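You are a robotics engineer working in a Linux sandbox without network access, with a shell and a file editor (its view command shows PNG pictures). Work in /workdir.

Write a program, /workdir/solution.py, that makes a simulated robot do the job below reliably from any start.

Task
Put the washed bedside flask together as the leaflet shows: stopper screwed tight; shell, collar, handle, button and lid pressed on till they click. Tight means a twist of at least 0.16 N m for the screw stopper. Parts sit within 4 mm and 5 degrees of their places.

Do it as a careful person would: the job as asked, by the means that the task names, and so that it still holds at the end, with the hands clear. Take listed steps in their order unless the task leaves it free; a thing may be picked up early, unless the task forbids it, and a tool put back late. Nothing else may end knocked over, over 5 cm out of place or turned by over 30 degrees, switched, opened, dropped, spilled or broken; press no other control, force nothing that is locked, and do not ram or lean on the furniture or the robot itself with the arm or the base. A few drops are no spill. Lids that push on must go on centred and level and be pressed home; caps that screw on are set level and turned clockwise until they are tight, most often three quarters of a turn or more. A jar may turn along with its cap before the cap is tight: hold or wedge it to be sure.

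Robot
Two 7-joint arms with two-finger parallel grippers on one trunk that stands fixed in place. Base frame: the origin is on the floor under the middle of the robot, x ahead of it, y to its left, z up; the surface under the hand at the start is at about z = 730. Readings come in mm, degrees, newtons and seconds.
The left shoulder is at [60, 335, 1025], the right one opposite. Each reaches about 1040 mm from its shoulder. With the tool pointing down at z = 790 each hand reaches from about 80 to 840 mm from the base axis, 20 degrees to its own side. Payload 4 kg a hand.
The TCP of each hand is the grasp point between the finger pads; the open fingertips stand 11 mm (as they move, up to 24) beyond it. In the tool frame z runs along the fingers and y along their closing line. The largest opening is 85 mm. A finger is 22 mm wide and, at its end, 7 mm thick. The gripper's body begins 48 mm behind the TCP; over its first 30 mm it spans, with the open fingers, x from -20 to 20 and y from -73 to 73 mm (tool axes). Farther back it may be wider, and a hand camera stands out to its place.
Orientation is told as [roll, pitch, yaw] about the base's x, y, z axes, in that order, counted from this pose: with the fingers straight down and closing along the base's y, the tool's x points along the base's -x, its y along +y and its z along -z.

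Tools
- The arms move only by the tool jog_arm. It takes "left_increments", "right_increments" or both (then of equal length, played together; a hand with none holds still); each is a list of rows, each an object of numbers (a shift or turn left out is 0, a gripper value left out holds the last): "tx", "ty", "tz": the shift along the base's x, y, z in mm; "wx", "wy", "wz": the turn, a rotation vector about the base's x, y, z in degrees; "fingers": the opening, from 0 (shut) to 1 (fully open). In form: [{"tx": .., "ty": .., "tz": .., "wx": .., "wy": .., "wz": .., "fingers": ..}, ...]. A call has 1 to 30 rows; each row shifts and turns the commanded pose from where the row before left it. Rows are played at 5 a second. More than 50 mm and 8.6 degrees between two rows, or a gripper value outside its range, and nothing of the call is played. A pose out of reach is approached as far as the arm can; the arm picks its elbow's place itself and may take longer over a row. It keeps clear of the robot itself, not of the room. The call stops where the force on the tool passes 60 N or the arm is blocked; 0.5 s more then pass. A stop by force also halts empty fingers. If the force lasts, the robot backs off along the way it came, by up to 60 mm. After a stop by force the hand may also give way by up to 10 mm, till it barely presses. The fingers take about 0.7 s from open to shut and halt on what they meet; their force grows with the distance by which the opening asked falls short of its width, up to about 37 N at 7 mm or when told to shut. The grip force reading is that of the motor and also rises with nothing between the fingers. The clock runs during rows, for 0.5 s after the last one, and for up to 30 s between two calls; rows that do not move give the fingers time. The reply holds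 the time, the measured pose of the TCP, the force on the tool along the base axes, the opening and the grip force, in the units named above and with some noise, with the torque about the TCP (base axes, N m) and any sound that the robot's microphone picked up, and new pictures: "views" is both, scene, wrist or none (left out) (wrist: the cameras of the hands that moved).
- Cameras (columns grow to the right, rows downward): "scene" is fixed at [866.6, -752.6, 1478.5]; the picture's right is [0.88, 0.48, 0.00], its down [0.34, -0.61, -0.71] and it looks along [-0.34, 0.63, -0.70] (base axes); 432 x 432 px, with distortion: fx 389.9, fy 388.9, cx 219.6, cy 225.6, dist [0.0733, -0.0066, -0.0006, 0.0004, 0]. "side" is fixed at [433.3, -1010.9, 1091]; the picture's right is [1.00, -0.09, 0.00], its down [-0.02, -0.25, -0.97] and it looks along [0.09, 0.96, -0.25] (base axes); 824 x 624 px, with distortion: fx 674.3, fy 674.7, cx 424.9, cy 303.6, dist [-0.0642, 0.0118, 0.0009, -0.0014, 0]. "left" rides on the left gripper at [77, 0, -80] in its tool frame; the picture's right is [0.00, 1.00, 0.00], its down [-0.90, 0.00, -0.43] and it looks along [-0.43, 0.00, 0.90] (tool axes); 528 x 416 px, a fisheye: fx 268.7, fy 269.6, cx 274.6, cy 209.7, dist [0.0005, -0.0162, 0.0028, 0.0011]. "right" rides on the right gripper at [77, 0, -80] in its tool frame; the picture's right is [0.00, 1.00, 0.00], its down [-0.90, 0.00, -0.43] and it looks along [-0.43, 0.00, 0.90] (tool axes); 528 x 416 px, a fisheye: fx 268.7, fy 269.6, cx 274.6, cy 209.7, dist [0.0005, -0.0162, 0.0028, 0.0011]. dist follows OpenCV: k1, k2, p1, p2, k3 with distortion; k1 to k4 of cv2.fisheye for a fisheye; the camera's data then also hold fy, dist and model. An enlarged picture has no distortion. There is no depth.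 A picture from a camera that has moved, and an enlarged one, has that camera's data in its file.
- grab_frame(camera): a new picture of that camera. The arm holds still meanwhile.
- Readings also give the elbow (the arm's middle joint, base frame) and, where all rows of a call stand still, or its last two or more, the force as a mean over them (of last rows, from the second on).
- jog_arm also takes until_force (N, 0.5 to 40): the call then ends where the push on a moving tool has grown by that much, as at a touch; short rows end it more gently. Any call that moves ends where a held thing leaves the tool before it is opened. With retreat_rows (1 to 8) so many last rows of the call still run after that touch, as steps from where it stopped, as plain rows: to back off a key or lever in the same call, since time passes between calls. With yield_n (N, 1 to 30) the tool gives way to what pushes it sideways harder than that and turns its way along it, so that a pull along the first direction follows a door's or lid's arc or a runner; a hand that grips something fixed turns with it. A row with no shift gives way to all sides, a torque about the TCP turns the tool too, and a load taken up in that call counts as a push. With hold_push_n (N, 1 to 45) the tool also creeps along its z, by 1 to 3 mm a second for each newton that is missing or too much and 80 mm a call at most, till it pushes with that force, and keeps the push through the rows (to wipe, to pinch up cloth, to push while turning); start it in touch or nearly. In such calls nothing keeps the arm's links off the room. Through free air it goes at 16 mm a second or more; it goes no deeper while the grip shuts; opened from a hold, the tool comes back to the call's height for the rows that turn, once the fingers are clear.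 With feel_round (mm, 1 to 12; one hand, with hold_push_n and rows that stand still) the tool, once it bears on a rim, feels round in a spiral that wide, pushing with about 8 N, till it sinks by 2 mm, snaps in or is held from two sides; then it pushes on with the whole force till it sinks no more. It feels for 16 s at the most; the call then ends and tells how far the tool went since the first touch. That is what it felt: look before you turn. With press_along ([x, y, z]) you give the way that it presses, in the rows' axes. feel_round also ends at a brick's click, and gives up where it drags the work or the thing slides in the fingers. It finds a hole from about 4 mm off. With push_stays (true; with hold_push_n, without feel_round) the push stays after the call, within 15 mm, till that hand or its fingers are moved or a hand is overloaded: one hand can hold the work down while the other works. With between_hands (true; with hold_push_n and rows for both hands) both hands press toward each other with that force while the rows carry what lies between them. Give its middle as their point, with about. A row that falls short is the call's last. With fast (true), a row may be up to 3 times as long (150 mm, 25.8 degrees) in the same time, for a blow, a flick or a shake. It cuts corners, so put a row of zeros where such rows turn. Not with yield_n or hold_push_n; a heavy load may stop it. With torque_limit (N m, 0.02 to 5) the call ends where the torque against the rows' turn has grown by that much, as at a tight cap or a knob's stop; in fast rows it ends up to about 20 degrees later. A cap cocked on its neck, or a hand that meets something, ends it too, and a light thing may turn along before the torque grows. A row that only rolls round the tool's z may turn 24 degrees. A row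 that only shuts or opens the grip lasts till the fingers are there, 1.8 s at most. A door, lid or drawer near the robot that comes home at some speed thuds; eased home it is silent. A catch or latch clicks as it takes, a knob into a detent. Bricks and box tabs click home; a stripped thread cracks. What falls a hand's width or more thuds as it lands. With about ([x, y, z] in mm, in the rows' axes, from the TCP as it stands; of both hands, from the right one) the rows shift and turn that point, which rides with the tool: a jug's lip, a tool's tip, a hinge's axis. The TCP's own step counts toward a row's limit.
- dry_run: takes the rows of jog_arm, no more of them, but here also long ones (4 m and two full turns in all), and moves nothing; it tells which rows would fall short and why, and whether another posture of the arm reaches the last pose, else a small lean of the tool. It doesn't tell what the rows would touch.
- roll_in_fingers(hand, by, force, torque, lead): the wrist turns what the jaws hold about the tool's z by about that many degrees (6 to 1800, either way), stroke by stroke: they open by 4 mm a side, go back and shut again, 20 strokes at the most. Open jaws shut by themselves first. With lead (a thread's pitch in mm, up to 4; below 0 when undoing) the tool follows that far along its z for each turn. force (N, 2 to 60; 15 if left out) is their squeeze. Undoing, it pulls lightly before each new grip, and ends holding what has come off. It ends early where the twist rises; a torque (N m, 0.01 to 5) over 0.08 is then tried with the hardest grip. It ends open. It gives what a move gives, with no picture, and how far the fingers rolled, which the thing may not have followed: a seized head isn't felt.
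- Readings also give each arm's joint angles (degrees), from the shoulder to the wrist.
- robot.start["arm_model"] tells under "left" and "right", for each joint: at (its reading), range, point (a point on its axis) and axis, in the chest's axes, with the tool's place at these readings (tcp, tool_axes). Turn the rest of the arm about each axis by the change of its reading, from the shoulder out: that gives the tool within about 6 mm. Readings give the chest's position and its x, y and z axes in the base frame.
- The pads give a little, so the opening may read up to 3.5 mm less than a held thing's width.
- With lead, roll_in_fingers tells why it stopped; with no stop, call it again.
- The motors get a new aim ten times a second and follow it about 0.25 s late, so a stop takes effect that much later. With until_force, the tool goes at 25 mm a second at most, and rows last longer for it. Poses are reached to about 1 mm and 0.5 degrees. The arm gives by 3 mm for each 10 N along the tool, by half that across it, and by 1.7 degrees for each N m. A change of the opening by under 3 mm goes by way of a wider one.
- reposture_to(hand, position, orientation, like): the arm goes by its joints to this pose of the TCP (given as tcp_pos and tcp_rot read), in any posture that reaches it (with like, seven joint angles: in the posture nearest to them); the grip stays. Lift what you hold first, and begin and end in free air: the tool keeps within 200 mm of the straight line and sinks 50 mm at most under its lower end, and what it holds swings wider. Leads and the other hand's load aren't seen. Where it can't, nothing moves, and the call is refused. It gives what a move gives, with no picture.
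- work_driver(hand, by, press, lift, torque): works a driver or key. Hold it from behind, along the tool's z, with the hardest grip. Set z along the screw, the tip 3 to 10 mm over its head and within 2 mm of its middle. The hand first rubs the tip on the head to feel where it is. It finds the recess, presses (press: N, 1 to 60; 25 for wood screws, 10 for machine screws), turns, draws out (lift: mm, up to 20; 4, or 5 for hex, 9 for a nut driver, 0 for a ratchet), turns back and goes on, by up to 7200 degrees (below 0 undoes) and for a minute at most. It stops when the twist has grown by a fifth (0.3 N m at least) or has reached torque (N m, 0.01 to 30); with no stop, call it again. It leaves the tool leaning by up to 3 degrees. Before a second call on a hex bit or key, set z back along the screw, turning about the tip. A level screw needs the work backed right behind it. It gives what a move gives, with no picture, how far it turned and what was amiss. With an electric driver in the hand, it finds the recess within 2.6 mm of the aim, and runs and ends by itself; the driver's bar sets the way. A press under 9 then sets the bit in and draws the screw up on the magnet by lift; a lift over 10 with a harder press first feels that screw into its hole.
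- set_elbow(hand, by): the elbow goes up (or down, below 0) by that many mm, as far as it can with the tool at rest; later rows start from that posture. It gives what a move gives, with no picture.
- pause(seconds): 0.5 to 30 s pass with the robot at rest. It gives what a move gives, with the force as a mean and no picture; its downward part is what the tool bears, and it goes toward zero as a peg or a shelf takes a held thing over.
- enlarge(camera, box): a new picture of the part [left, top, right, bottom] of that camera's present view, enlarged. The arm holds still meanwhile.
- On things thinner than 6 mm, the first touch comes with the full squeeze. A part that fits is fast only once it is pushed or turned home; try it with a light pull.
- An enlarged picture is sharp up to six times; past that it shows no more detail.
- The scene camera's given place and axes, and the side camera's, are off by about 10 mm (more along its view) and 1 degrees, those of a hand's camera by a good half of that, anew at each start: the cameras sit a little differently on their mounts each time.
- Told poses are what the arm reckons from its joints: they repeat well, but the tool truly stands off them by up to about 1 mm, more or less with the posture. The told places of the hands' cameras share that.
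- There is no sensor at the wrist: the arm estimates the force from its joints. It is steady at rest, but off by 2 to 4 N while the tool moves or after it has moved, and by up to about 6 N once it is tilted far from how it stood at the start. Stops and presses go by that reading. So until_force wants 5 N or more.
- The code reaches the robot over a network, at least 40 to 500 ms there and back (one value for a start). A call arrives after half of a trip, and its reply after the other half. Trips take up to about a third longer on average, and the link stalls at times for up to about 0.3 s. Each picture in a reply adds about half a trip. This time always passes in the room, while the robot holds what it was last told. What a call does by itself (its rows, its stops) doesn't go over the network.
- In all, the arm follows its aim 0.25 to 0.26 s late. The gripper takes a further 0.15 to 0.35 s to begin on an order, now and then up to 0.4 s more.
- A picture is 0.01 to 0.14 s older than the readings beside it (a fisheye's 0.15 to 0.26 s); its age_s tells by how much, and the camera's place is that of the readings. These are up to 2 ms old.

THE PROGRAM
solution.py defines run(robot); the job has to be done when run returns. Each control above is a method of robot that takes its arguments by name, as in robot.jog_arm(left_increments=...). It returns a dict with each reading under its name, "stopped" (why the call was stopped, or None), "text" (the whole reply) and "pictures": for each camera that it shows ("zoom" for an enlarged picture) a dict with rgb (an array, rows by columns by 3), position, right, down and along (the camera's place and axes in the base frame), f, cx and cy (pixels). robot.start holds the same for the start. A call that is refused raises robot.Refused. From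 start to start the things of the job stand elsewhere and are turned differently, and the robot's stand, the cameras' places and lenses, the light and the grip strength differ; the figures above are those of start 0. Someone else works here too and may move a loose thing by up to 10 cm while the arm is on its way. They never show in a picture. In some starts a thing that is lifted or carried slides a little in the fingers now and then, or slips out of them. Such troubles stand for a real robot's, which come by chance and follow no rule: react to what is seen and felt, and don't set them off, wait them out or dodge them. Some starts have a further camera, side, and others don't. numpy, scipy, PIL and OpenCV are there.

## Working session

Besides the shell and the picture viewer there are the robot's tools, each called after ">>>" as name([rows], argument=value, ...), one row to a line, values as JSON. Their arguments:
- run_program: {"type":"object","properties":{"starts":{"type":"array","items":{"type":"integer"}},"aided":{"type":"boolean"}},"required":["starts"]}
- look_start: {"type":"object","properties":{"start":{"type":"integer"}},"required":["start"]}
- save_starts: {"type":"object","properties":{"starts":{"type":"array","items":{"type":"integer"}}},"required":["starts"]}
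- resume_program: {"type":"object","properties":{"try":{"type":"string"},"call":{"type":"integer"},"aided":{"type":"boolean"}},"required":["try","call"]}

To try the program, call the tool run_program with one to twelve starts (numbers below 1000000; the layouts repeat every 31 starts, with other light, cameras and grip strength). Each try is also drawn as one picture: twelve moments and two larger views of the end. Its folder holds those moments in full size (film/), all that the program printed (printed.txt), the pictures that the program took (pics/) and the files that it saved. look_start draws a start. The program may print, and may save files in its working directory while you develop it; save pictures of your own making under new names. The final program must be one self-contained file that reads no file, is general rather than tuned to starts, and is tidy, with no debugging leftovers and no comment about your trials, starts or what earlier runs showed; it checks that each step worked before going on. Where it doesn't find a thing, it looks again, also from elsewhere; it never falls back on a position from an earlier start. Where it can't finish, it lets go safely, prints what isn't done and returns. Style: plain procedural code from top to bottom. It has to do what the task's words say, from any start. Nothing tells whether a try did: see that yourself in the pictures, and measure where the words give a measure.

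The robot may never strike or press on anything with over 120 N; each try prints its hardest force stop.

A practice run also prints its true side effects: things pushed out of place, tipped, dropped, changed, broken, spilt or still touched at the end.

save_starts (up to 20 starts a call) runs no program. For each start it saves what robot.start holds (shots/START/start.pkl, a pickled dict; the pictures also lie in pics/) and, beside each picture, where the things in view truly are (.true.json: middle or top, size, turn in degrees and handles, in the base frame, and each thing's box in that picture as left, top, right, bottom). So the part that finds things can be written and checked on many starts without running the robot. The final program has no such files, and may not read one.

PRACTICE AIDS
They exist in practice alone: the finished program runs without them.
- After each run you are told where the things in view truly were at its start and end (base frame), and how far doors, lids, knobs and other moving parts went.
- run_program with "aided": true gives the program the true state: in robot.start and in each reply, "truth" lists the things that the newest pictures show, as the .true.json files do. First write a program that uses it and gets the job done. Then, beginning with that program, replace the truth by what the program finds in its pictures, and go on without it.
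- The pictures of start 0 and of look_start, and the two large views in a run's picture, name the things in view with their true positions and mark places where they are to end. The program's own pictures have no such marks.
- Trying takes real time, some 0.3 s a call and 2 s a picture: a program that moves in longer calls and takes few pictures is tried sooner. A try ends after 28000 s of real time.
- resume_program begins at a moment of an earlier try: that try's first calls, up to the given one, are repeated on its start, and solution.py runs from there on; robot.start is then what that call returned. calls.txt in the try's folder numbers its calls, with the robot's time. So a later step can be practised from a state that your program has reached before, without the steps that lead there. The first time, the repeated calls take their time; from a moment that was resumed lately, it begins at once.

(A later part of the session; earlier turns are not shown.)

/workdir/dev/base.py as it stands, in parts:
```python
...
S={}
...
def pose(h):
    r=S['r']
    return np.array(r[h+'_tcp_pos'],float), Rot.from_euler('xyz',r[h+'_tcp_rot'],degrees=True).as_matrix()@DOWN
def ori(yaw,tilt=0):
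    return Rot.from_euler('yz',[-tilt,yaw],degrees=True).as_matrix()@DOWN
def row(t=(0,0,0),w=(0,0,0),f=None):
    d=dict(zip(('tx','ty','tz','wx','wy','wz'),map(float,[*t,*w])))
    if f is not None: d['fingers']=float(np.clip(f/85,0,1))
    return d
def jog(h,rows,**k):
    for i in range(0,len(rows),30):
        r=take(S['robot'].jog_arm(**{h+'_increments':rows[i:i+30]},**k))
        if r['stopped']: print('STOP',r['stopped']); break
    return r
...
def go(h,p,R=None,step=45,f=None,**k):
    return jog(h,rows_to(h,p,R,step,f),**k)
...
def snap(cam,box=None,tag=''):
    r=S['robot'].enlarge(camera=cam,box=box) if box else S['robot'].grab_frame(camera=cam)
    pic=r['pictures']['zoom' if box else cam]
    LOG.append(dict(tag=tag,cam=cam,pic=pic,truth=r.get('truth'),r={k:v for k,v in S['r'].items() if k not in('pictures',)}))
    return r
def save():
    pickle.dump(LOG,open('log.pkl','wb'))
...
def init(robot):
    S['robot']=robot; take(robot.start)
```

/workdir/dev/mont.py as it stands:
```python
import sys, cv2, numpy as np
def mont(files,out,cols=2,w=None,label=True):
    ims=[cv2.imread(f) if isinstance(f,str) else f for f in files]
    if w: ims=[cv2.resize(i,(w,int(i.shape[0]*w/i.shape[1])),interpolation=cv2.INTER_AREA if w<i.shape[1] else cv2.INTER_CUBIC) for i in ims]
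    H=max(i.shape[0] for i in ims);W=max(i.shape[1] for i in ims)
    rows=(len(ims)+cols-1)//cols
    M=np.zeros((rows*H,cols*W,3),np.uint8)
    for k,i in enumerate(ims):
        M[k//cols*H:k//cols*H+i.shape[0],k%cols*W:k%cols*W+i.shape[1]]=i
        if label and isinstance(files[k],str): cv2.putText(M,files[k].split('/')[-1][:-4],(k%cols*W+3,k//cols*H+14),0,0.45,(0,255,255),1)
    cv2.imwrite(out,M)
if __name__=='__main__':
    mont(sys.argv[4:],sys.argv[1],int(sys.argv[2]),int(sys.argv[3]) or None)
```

View /workdir/v/a.png

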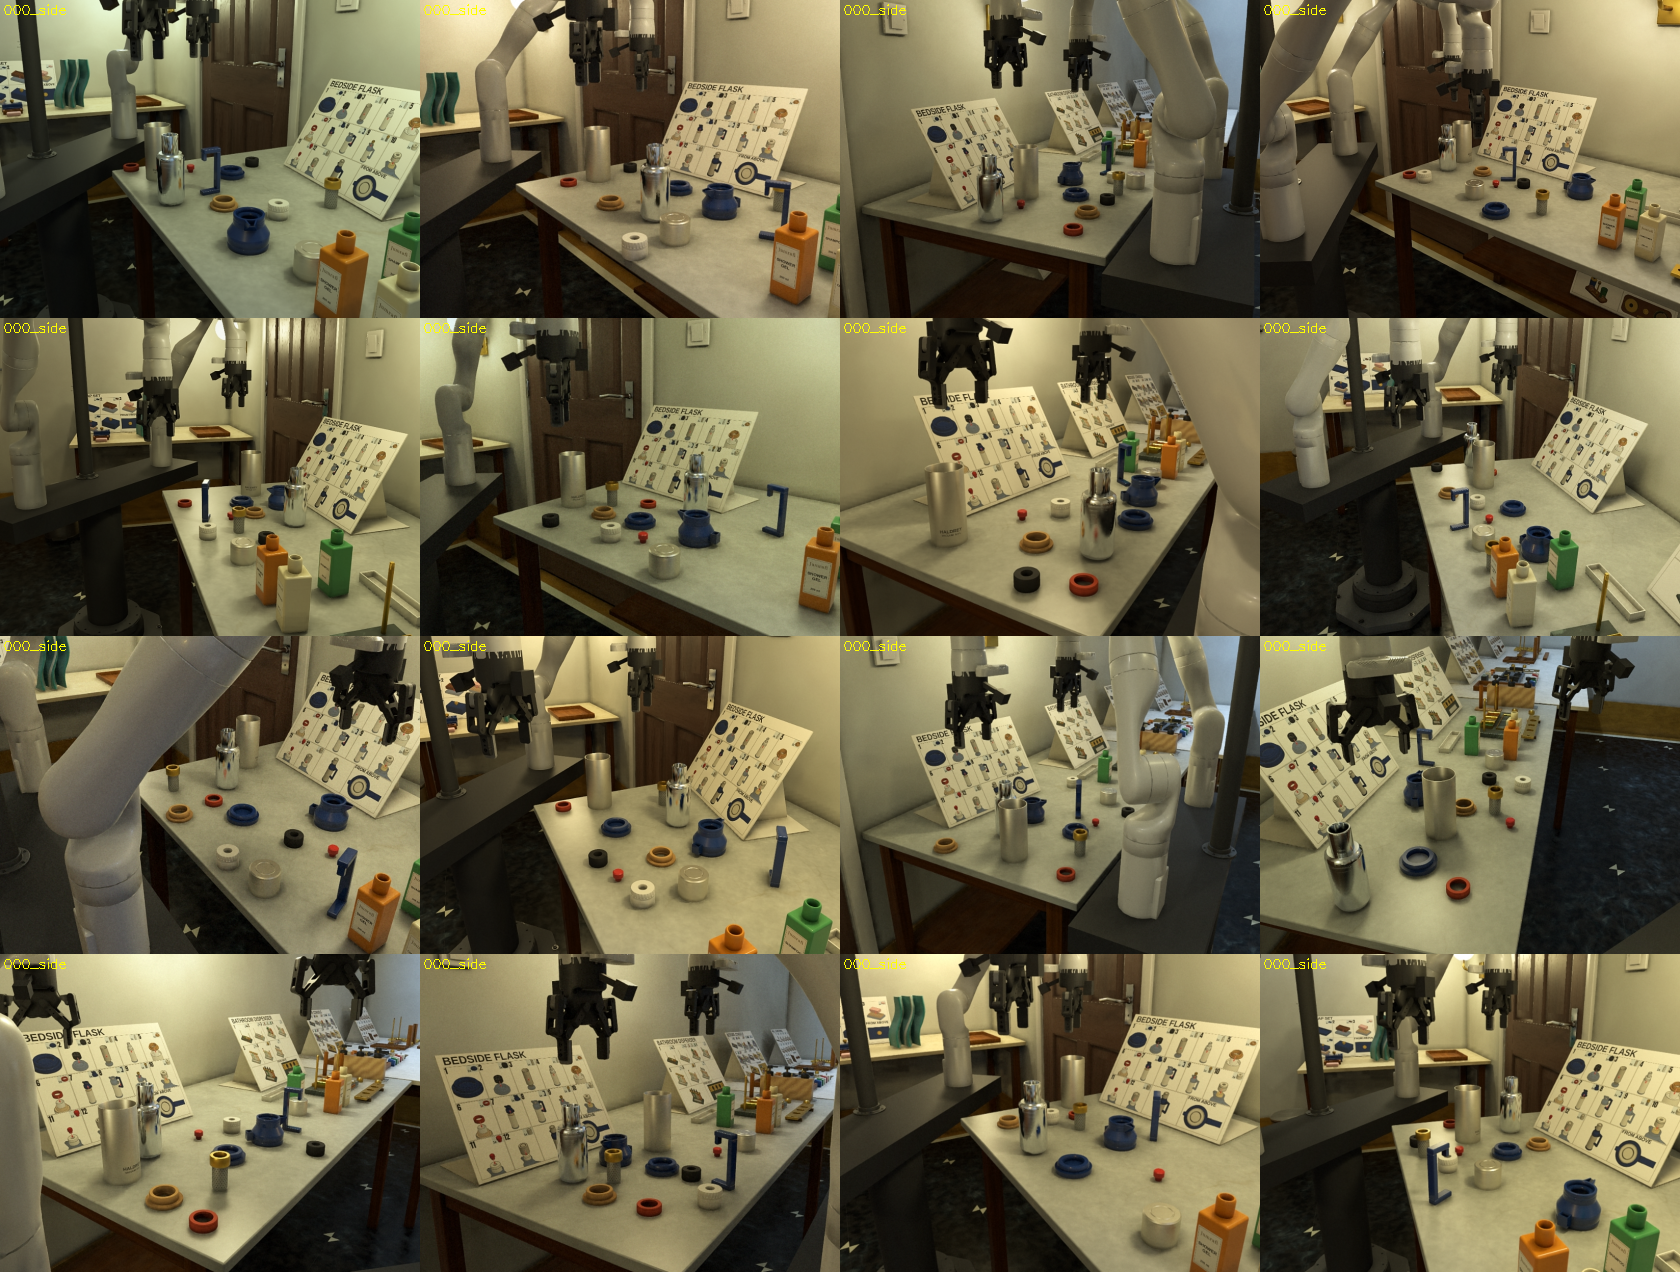

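```bash
cd /workdir; cat > dev/t1.py <<'EOF'
import pickle,cv2,numpy as np,sys
sys.path.insert(0,'dev')
from mont import mont
from base import *
L=pickle.load(open('runs/004_start0/log.pkl','rb'))
ims=[]
for e in L:
    if e['tag']=='hand':
        c=e['pic']; p=np.array(e['r']['right_tcp_pos'])
        # ortho-like rectification on plane through TCP facing camera
        a=p-c['position']; a[2]=0; a/=np.linalg.norm(a); rt=np.array([a[1],-a[0],0])
        u,v=np.meshgrid(np.arange(-130,130,.625),np.arange(250,-50,-.625))
        P=p+u[...,None]*rt+v[...,None]*np.array([0,0,1.])-c['position']
        z=P@c['along']; im=cv2.remap(c['rgb'][...,::-1],(c['cx']+c['f']*(P@c['right'])/z).astype('f4'),(c['cy']+c['f']*(P@c['down'])/z).astype('f4'),1)
        im=(255*(im/255.)**.55).astype('u1')
        for g in range(-100,101,50): cv2.line(im,(int((g+130)/.625),0),(int((g+130)/.625),999),(0,255,255),1)
        for g in range(0,251,50): cv2.line(im,(0,int((250-g)/.625)),(999,int((250-g)/.625)),(0,255,255),1)
        ims.append(im)
mont(ims[:4],'v/a.png',4)
P='runs/004_start0/pics/'
mont([P+n+'.png' for n in ('013_right','016_right','028_right','029_zoom','049_right','050_zoom')],'v/b.png',3)
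EOF
python3 dev/t1.py
```

```text
(no output)
```

View /workdir/v/a.png

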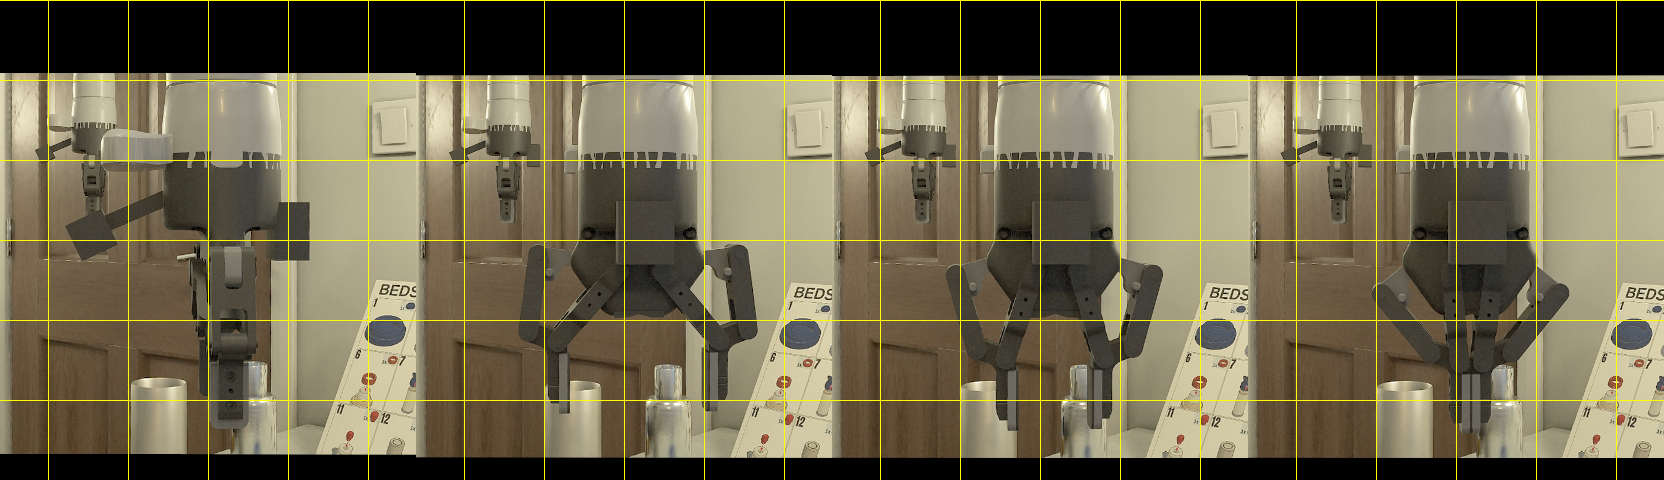

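View /workdir/v/b.png

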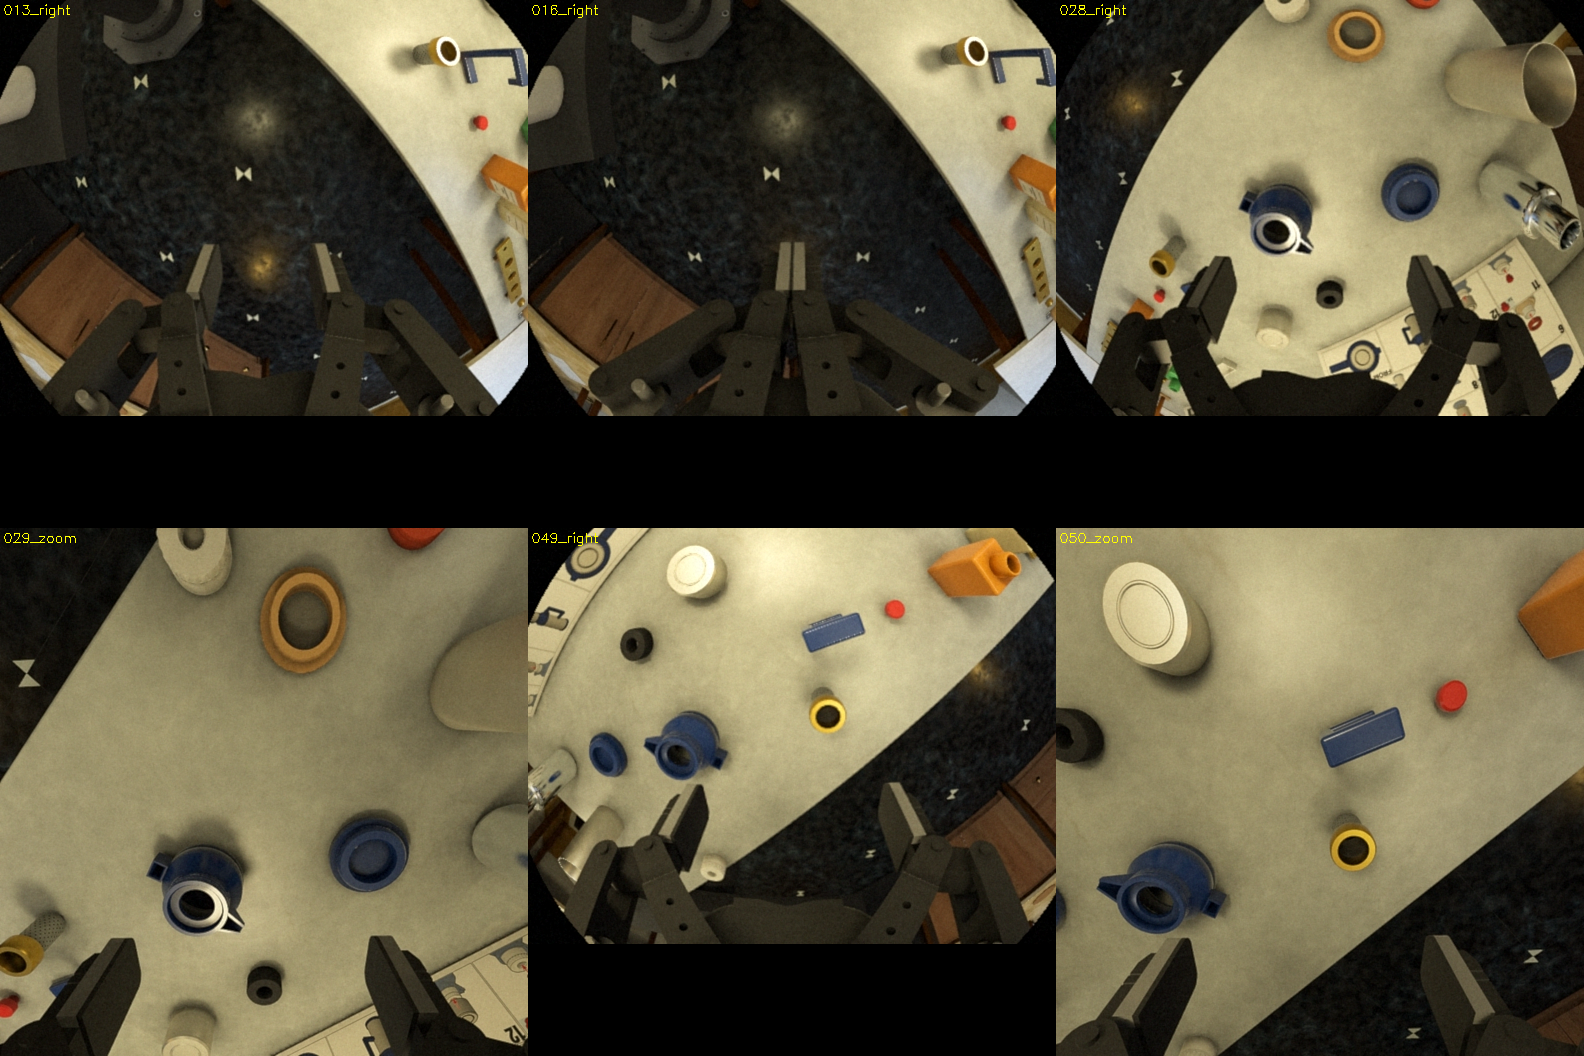

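```bash
cd /workdir
cat > dev/e2.py <<'EOF'
TR={'foot':(384,3,78,23),'cushion':(427,254,42,24),'liner':(387,-184,64,163),'spacer':(457,170,66,20),'seal':(547,198,46,15),'strainer':(352,-90,38,68),'shell':(557,107,72,150),'collar':(571,-255,110,64),'handle':(503,-68,52,117),'stopper':(626,-154,46,34),'button':(376,196,22,22),'lid':(327,-335,58,47)}
def hbox(h,pts):
    c=S['robot'].start['pictures'][h]; p,R=pose(h)
    Rc=R@np.array([[0,1,0],[-.9033,0,-.429],[-.429,0,.9033]]).T
    d=(pts-p-R@[77,0,-80])@Rc
    r=np.hypot(d[:,0],d[:,1]); th=np.arctan2(r,d[:,2])
    uv=np.c_[c['cx']+c['f']*th*d[:,0]/r,c['cy']+c['f']*th*d[:,1]/r]
    m=(uv.min(0)+uv.max(0))/2; s=max(44,(uv.max(0)-uv.min(0)).max()/2+8)
    return [int(max(0,m[0]-s)),int(max(0,m[1]-s)),int(min(528,m[0]+s)),int(min(416,m[1]+s))]
def run(robot):
    init(robot)
    for h,o,sg in (('right','left',-1),('left','right',1)):
        go(o,[300,-sg*480,1050])
        go(h,pose(h)[0]*[1,1,0]+[0,0,1000])
        for yaw,off in ((0,38),(90,38),(180,5),(270,30)):
            go(h,[420,sg*150,960],ori(sg*yaw))
            for n,(x,y,d,H) in TR.items():
                if (y>60)!=(h=='left') and n not in('foot','strainer'): continue
                R=ori(sg*yaw); z=950
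                dist=(z+80-730-H/2)*np.tan(np.radians(off))
                p=np.array([x,y,z])+R[:,0]*(dist-77)
                go(h,p,R); jog(h,[row()]*2)
                pts=np.array([[x+a*d/2,y+b*d/2,730+k*H] for a,b in ((1,0),(-1,0),(0,1),(0,-1)) for k in (0,1)])
                snap(h,hbox(h,pts),n)
                if n in('foot','strainer','spacer','collar'): snap(h,None,'full')
    save()
EOF
cat dev/base.py dev/e2.py > solution.py
```

```text
(no output)
```

>>> run_program(starts=[29], aided=true)

```text
start 29: the program ran to its end; ended at 234 s after 204 calls; force stops 0; side effects: none; picture: runs/005_start29/film.png
truly, at the start (base frame, mm): flask foot middle [384.0, 3.0, 741.0], turned -153.0 degrees; rubber cushion middle [427.0, 254.0, 742.0], turned 176.0 degrees; glass liner middle [387.0, -184.0, 811.0], turned -94.0 degrees; cork spacer middle [457.0, 170.0, 740.0], turned 158.0 degrees; neck seal middle [547.0, 198.0, 737.0], turned 103.0 degrees; tea strainer middle [352.0, -90.0, 764.0], turned 87.0 degrees; steel shell middle [557.0, 107.0, 805.0], turned -81.0 degrees; spout collar middle [571.0, -255.0, 762.0], turned 96.0 degrees; flask handle middle [503.0, -68.0, 788.0], turned -90.0 degrees; screw stopper middle [626.0, -154.0, 747.0], turned -100.0 degrees; pour button middle [376.0, 196.0, 741.0], turned 91.0 degrees; steel lid middle [327.0, -335.0, 753.0], turned 50.0 degrees; shampoo bottle middle [490.0, -455.0, 794.0], turned -85.0 degrees; leaflet middle [786.0, -46.0, 863.0], turned -92.0 degrees; shower gel bottle middle [360.0, -450.0, 794.0], turned -87.0 degrees; drip dish middle [585.0, -515.0, 739.0], turned -88.0 degrees
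truly, at the end (base frame, mm): flask foot middle [384.0, 3.0, 741.0], turned -153.0 degrees; rubber cushion middle [427.0, 254.0, 742.0], turned 176.0 degrees; glass liner middle [387.0, -184.0, 811.0], turned -94.0 degrees; cork spacer middle [457.0, 170.0, 740.0], turned 158.0 degrees; neck seal middle [547.0, 198.0, 737.0], turned 103.0 degrees; tea strainer middle [352.0, -90.0, 764.0], turned 87.0 degrees; steel shell middle [557.0, 107.0, 805.0], turned -81.0 degrees; spout collar middle [571.0, -255.0, 762.0], turned 96.0 degrees; flask handle middle [503.0, -68.0, 788.0], turned -90.0 degrees; screw stopper middle [626.0, -154.0, 747.0], turned -100.0 degrees; pour button middle [376.0, 196.0, 741.0], turned 91.0 degrees; steel lid middle [327.0, -335.0, 753.0], turned 50.0 degrees; shower gel bottle middle [360.0, -450.0, 794.0], turned -87.0 degrees; conditioner bottle middle [365.0, -540.0, 794.0], turned -96.0 degrees; shampoo bottle middle [490.0, -455.0, 794.0], turned -85.0 degrees; lock bar middle [320.0, -740.0, 746.0], turned -90.0 degrees
```

```bash
cd /workdir; cat > dev/t2.py <<'EOF'
import pickle,cv2,numpy as np,sys,glob
sys.path.insert(0,'dev')
from mont import mont
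L=pickle.load(open(sorted(glob.glob('runs/*_start29/log.pkl'))[-1],'rb'))
ims={}
for e in L:
    if e['tag']!='full': ims.setdefault(e['tag'],[]).append(e['pic']['rgb'][...,::-1])
mont([v[0] for v in ims.values()],'v/a.png',4,420)
EOF
python3 dev/t2.py
```

```text
(no output)
```

View /workdir/v/a.png

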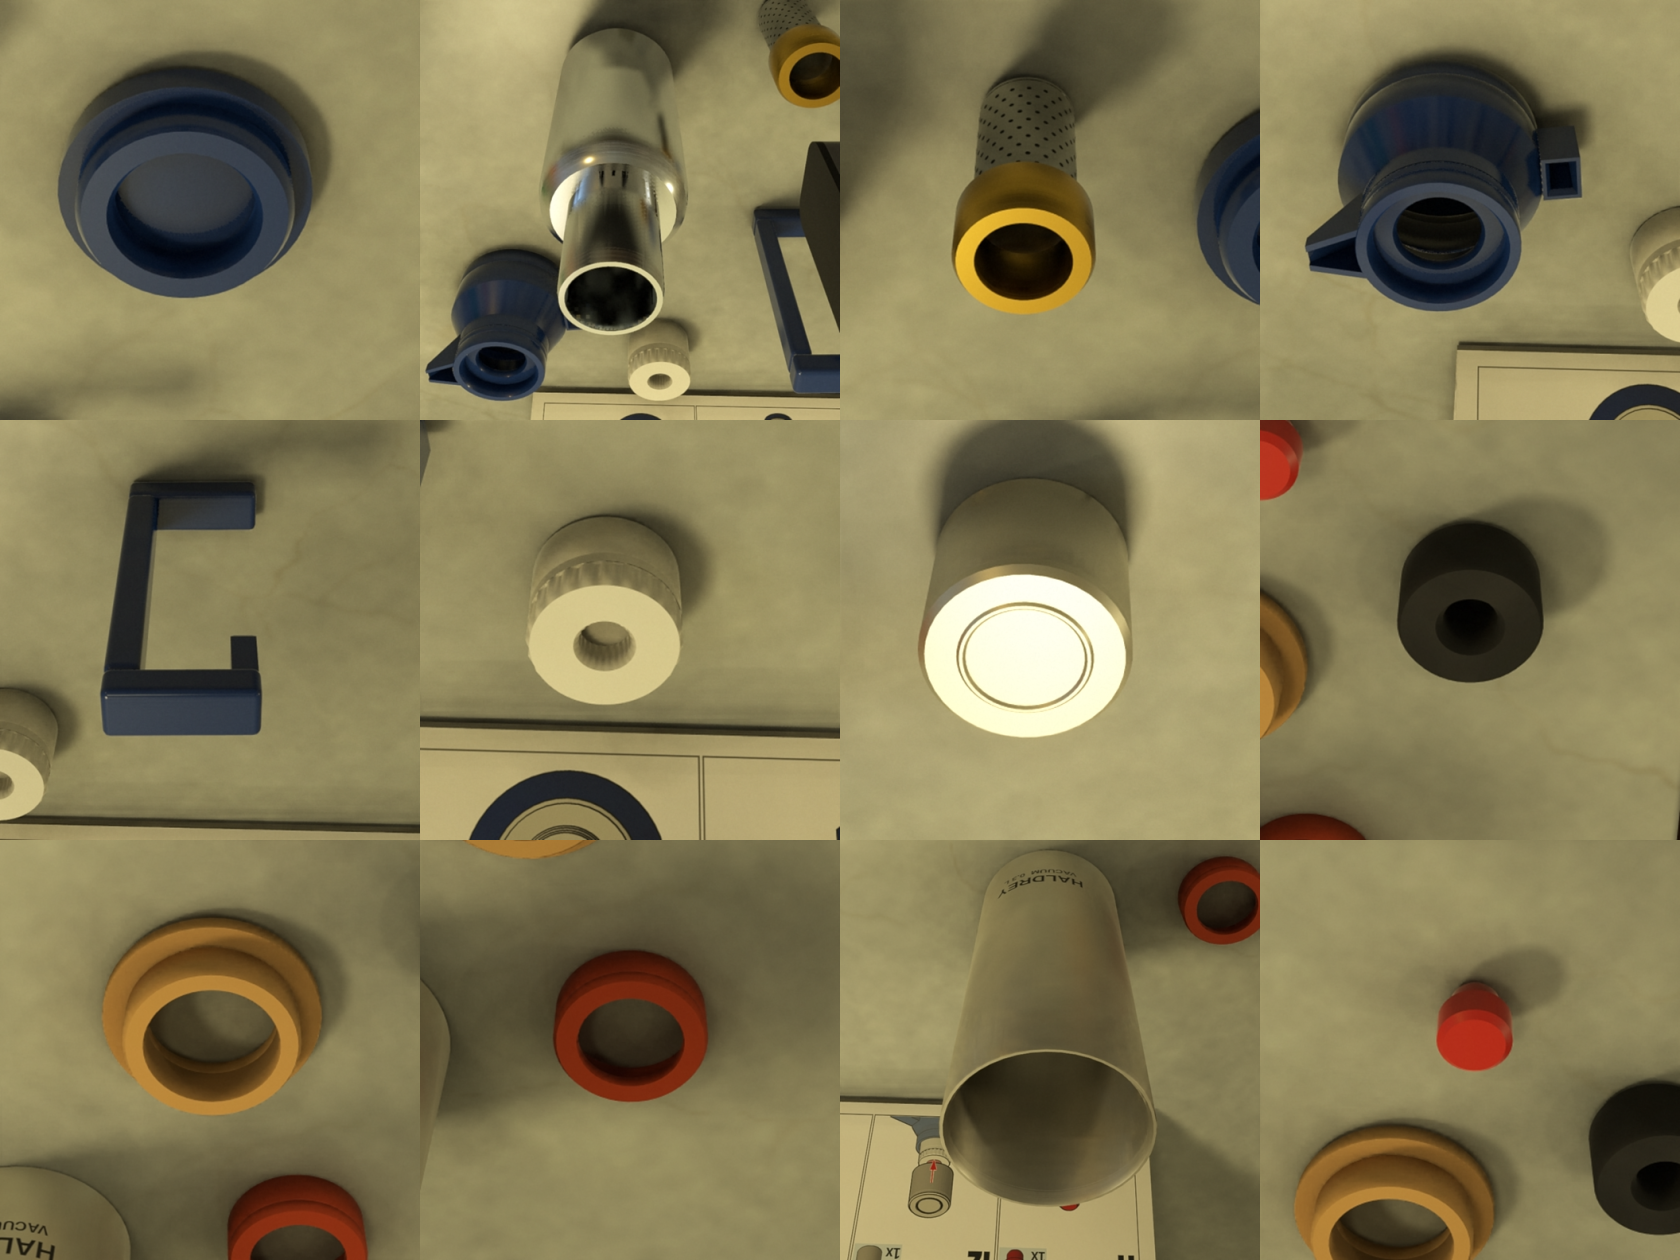

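```bash
cd /workdir; cat > dev/m0.py <<'EOF'
import pickle,cv2,numpy as np,sys,glob
sys.path.insert(0,'dev')
from mont import mont
from scipy.spatial.transform import Rotation as Rot
from scipy.optimize import least_squares
from scipy import ndimage as ndi
L=pickle.load(open('runs/005_start29/log.pkl','rb'))
TR={'foot':(384,3,23,[31,23.3]),'cushion':(427,254,24,[21]),'liner':(387,-184,163,[18,16]),'spacer':(457,170,20,[26,19.5]),'seal':(547,198,15,[22,16]),'strainer':(352,-90,68,[18,12.7]),'shell':(557,107,150,[35.5]),'collar':(571,-255,64,[28.5,25]),'stopper':(626,-154,34,[22,9]),'button':(376,196,22,[10]),'lid':(327,-335,47,[27.5,18.5])}
def frame(pic,cal):
    R=np.array([pic['right'],pic['down'],pic['along']]).T
    u,_,vt=np.linalg.svd(R); R=u@vt
    return pic['position']+R@cal[:3], R@Rot.from_rotvec(cal[3:6],degrees=True).as_matrix()
def proj(pic,cal,P):
    o,R=frame(pic,cal); d=(P-o)@R
    return np.stack([pic['cx']+pic['f']*d[...,0]/d[...,2],pic['cy']+pic['f']*d[...,1]/d[...,2]],-1)
def unproj(pic,cal,uv,z):
    o,R=frame(pic,cal); d=np.c_[(uv[:,0]-pic['cx'])/pic['f'],(uv[:,1]-pic['cy'])/pic['f'],np.ones(len(uv))]@R.T
    return o+d*((z-o[2])/d[:,2])[:,None]
def samp(pic,uv): return cv2.remap(pic['rgb'].astype('f4'),uv[...,0].astype('f4'),uv[...,1].astype('f4'),cv2.INTER_CUBIC)
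if __name__=='__main__':
  obs=[]
  for e in L:
    n=e['tag']
    if n not in TR: continue
    x,y,H,rs=TR[n]; pic=e['pic']; z0=np.zeros(6)
    g=np.arange(-60,60,.4); X,Y=np.meshgrid(x+g,y+g)
    im=np.log(cv2.GaussianBlur(samp(pic,proj(pic,z0,np.stack([X,Y,X*0+730+H],-1))),(0,0),1.2).clip(0)+10)
    gx=cv2.Sobel(im,-1,1,0);gy=cv2.Sobel(im,-1,0,1); G=((gx+1j*gy)**2).sum(-1); G=G/(abs(G)+.05)
    k=np.arange(-40,40.1,.4); kx,ky=np.meshgrid(k,k); rr=np.hypot(kx,ky)+1e-6; K=sum(np.exp(-((rr-r)/.6)**2) for r in rs)*((kx+1j*ky)/rr)**2
    C=cv2.filter2D(G.real,-1,K.real)+cv2.filter2D(G.imag,-1,K.imag); C[np.hypot(X-x,Y-y)>20]=0
    i=np.unravel_index(C.argmax(),C.shape); c=np.array([X[i],Y[i]])
    for j,r in enumerate(rs):
        a=np.linspace(0,2*np.pi,90,endpoint=False); t=r+np.arange(-1.2,1.2,.05)
        P=np.stack([c[0]+np.cos(a)[:,None]*t,c[1]+np.sin(a)[:,None]*t,730+H+0*a[:,None]*t],-1); uv=proj(pic,z0,P)
        gr=np.linalg.norm(ndi.gaussian_filter1d(samp(pic,uv),4,axis=1,order=1),axis=2); b=gr.argmax(1)
        obs.append((n,j,e['cam'],pic,uv[np.arange(90),b]))
  names=list(TR); rk=[(n,j) for n in names for j in range(len(TR[n][3]))]
  use=[o for o in obs if (o[0],o[1]) in(('foot',1),('liner',1),('spacer',1),('seal',1),('strainer',1),('shell',0),('collar',1),('stopper',1),('lid',0))]
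  def res(v,ob=use,split=False):
    out=[]
    for n,j,h,pic,uv in ob:
        i=names.index(n); cal=v[:6] if h=='right' else v[6:12]
        P=unproj(pic,cal,uv,730+TR[n][2]+v[12]); out.append(np.linalg.norm(P[:,:2]-v[13+2*i:15+2*i],axis=1)-v[13+2*len(names)+rk.index((n,j))])
    return out if split else np.concatenate(out+[[v[12]*100]])
  v=np.r_[np.zeros(13),np.ravel([TR[n][:2] for n in names]),[TR[n][3][j] for n,j in rk]]
  v=least_squares(res,v).x; v=least_squares(res,v,loss='soft_l1',f_scale=.15).x
  np.set_printoptions(precision=2,suppress=True,linewidth=150); print(v[:13])
  for i,n in enumerate(names): print(n,v[13+2*i:15+2*i]-TR[n][:2],[round(v[13+2*len(names)+k],2) for k,q in enumerate(rk) if q[0]==n])
  a=np.linspace(0,2*np.pi,90,endpoint=False); A=np.c_[np.cos(a),np.sin(a),a*0+1]
  s=''
  for k,(o,r) in enumerate(zip(use,res(v,split=True))): s+=f'{o[0]:8s} {o[2][0]} {np.linalg.lstsq(A,r)[0]} '+('\n' if k%4==3 else '')
  print(s)
  pickle.dump(dict(cal={'right':v[:6],'left':v[6:12]},xy={n:v[13+2*i:15+2*i] for i,n in enumerate(names)}),open('dev/m0.pkl','wb'))
EOF
time python3 dev/m0.py
```

```text
[  4.59  -1.65 -10.33  -0.53   0.6   -0.23   1.23   6.85   3.02   0.15  -0.14  -0.1   -0.  ]
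foot [-0.39  0.37] [np.float64(12517.88), np.float64(23.38)]
cushion [-19584.03  22713.61] [np.float64(-1136.72)]
liner [-0.09 -0.53] [np.float64(-55103.79), np.float64(17.11)]
spacer [-0.8   0.47] [np.float64(-10192.92), np.float64(19.81)]
seal [-1.27  0.28] [np.float64(22249.73), np.float64(15.77)]
strainer [-0.16  0.94] [np.float64(7306.23), np.float64(12.81)]
shell [-1.05  0.22] [np.float64(35.01)]
collar [-0.36 -2.82] [np.float64(11736.44), np.float64(25.27)]
stopper [-0.28  0.97] [np.float64(-11612.29), np.float64(9.05)]
button [18164.   10796.94] [np.float64(16574.64)]
lid [-0.41  0.38] [np.float64(28.67), np.float64(3663.68)]
foot     r [-0.75 -0.7   0.71] liner    r [ 0.22 -0.07  0.07] strainer r [ 0.27 -0.14  0.  ] collar   r [-2.02 -0.28  1.25] 
stopper  r [ 0.02  0.15 -0.04] lid      r [-1.73  0.05 -0.11] foot     r [-0.3   0.58  0.8 ] liner    r [ 0.11 -0.18 -0.13] 
strainer r [ 0.08 -0.23 -0.04] collar   r [-0.09  2.07  1.2 ] stopper  r [ 0.21 -0.61 -0.04] lid      r [ 0.4   1.11 -0.02] 
foot     r [-0.16 -0.02 -0.06] liner    r [0.22 0.27 0.05] strainer r [-0.13  0.03  0.03] collar   r [-0.04 -0.01 -0.2 ] 
stopper  r [-0.09 -0.11  0.02] lid      r [ 0.53  0.44 -0.39] foot     r [0.06 0.18 0.03] liner    r [-0.72 -0.03 -0.05] 
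strainer r [ 0.04 -0.02  0.03] collar   r [ 0.99 -2.11  1.2 ] stopper  r [0.02 0.32 0.05] lid      r [ 0.16 -1.31 -0.05] 
foot     l [-0.05  0.08 -0.09] spacer   l [-0.5 -0.1 -0. ] seal     l [-0.25  0.11 -0.04] strainer l [-0.12 -0.06 -0.04] 
shell    l [-0.34  0.1  -0.03] foot     l [ 0.1   0.51 -0.06] spacer   l [0.3  0.5  0.11] seal     l [  0.57 -12.08   3.14] 
strainer l [0.22 0.31 0.04] shell    l [-0.17  0.09 -0.06] foot     l [-0.03 -0.05 -0.1 ] spacer   l [ 0.11 -0.07 -0.06] 
seal     l [-0.05  0.27 -0.12] strainer l [-0.06  0.03 -0.01] shell    l [ 0.81 -0.09  0.21] foot     l [ 0.18 -0.44 -0.07] 
spacer   l [ 0.06 -0.07 -0.  ] seal     l [0.44 0.03 0.02] strainer l [-0.08  0.08 -0.02] shell    l [ 0.03 -0.46  0.16] 

real	0m4.591s
user	0m5.863s
sys	0m0.328s
```

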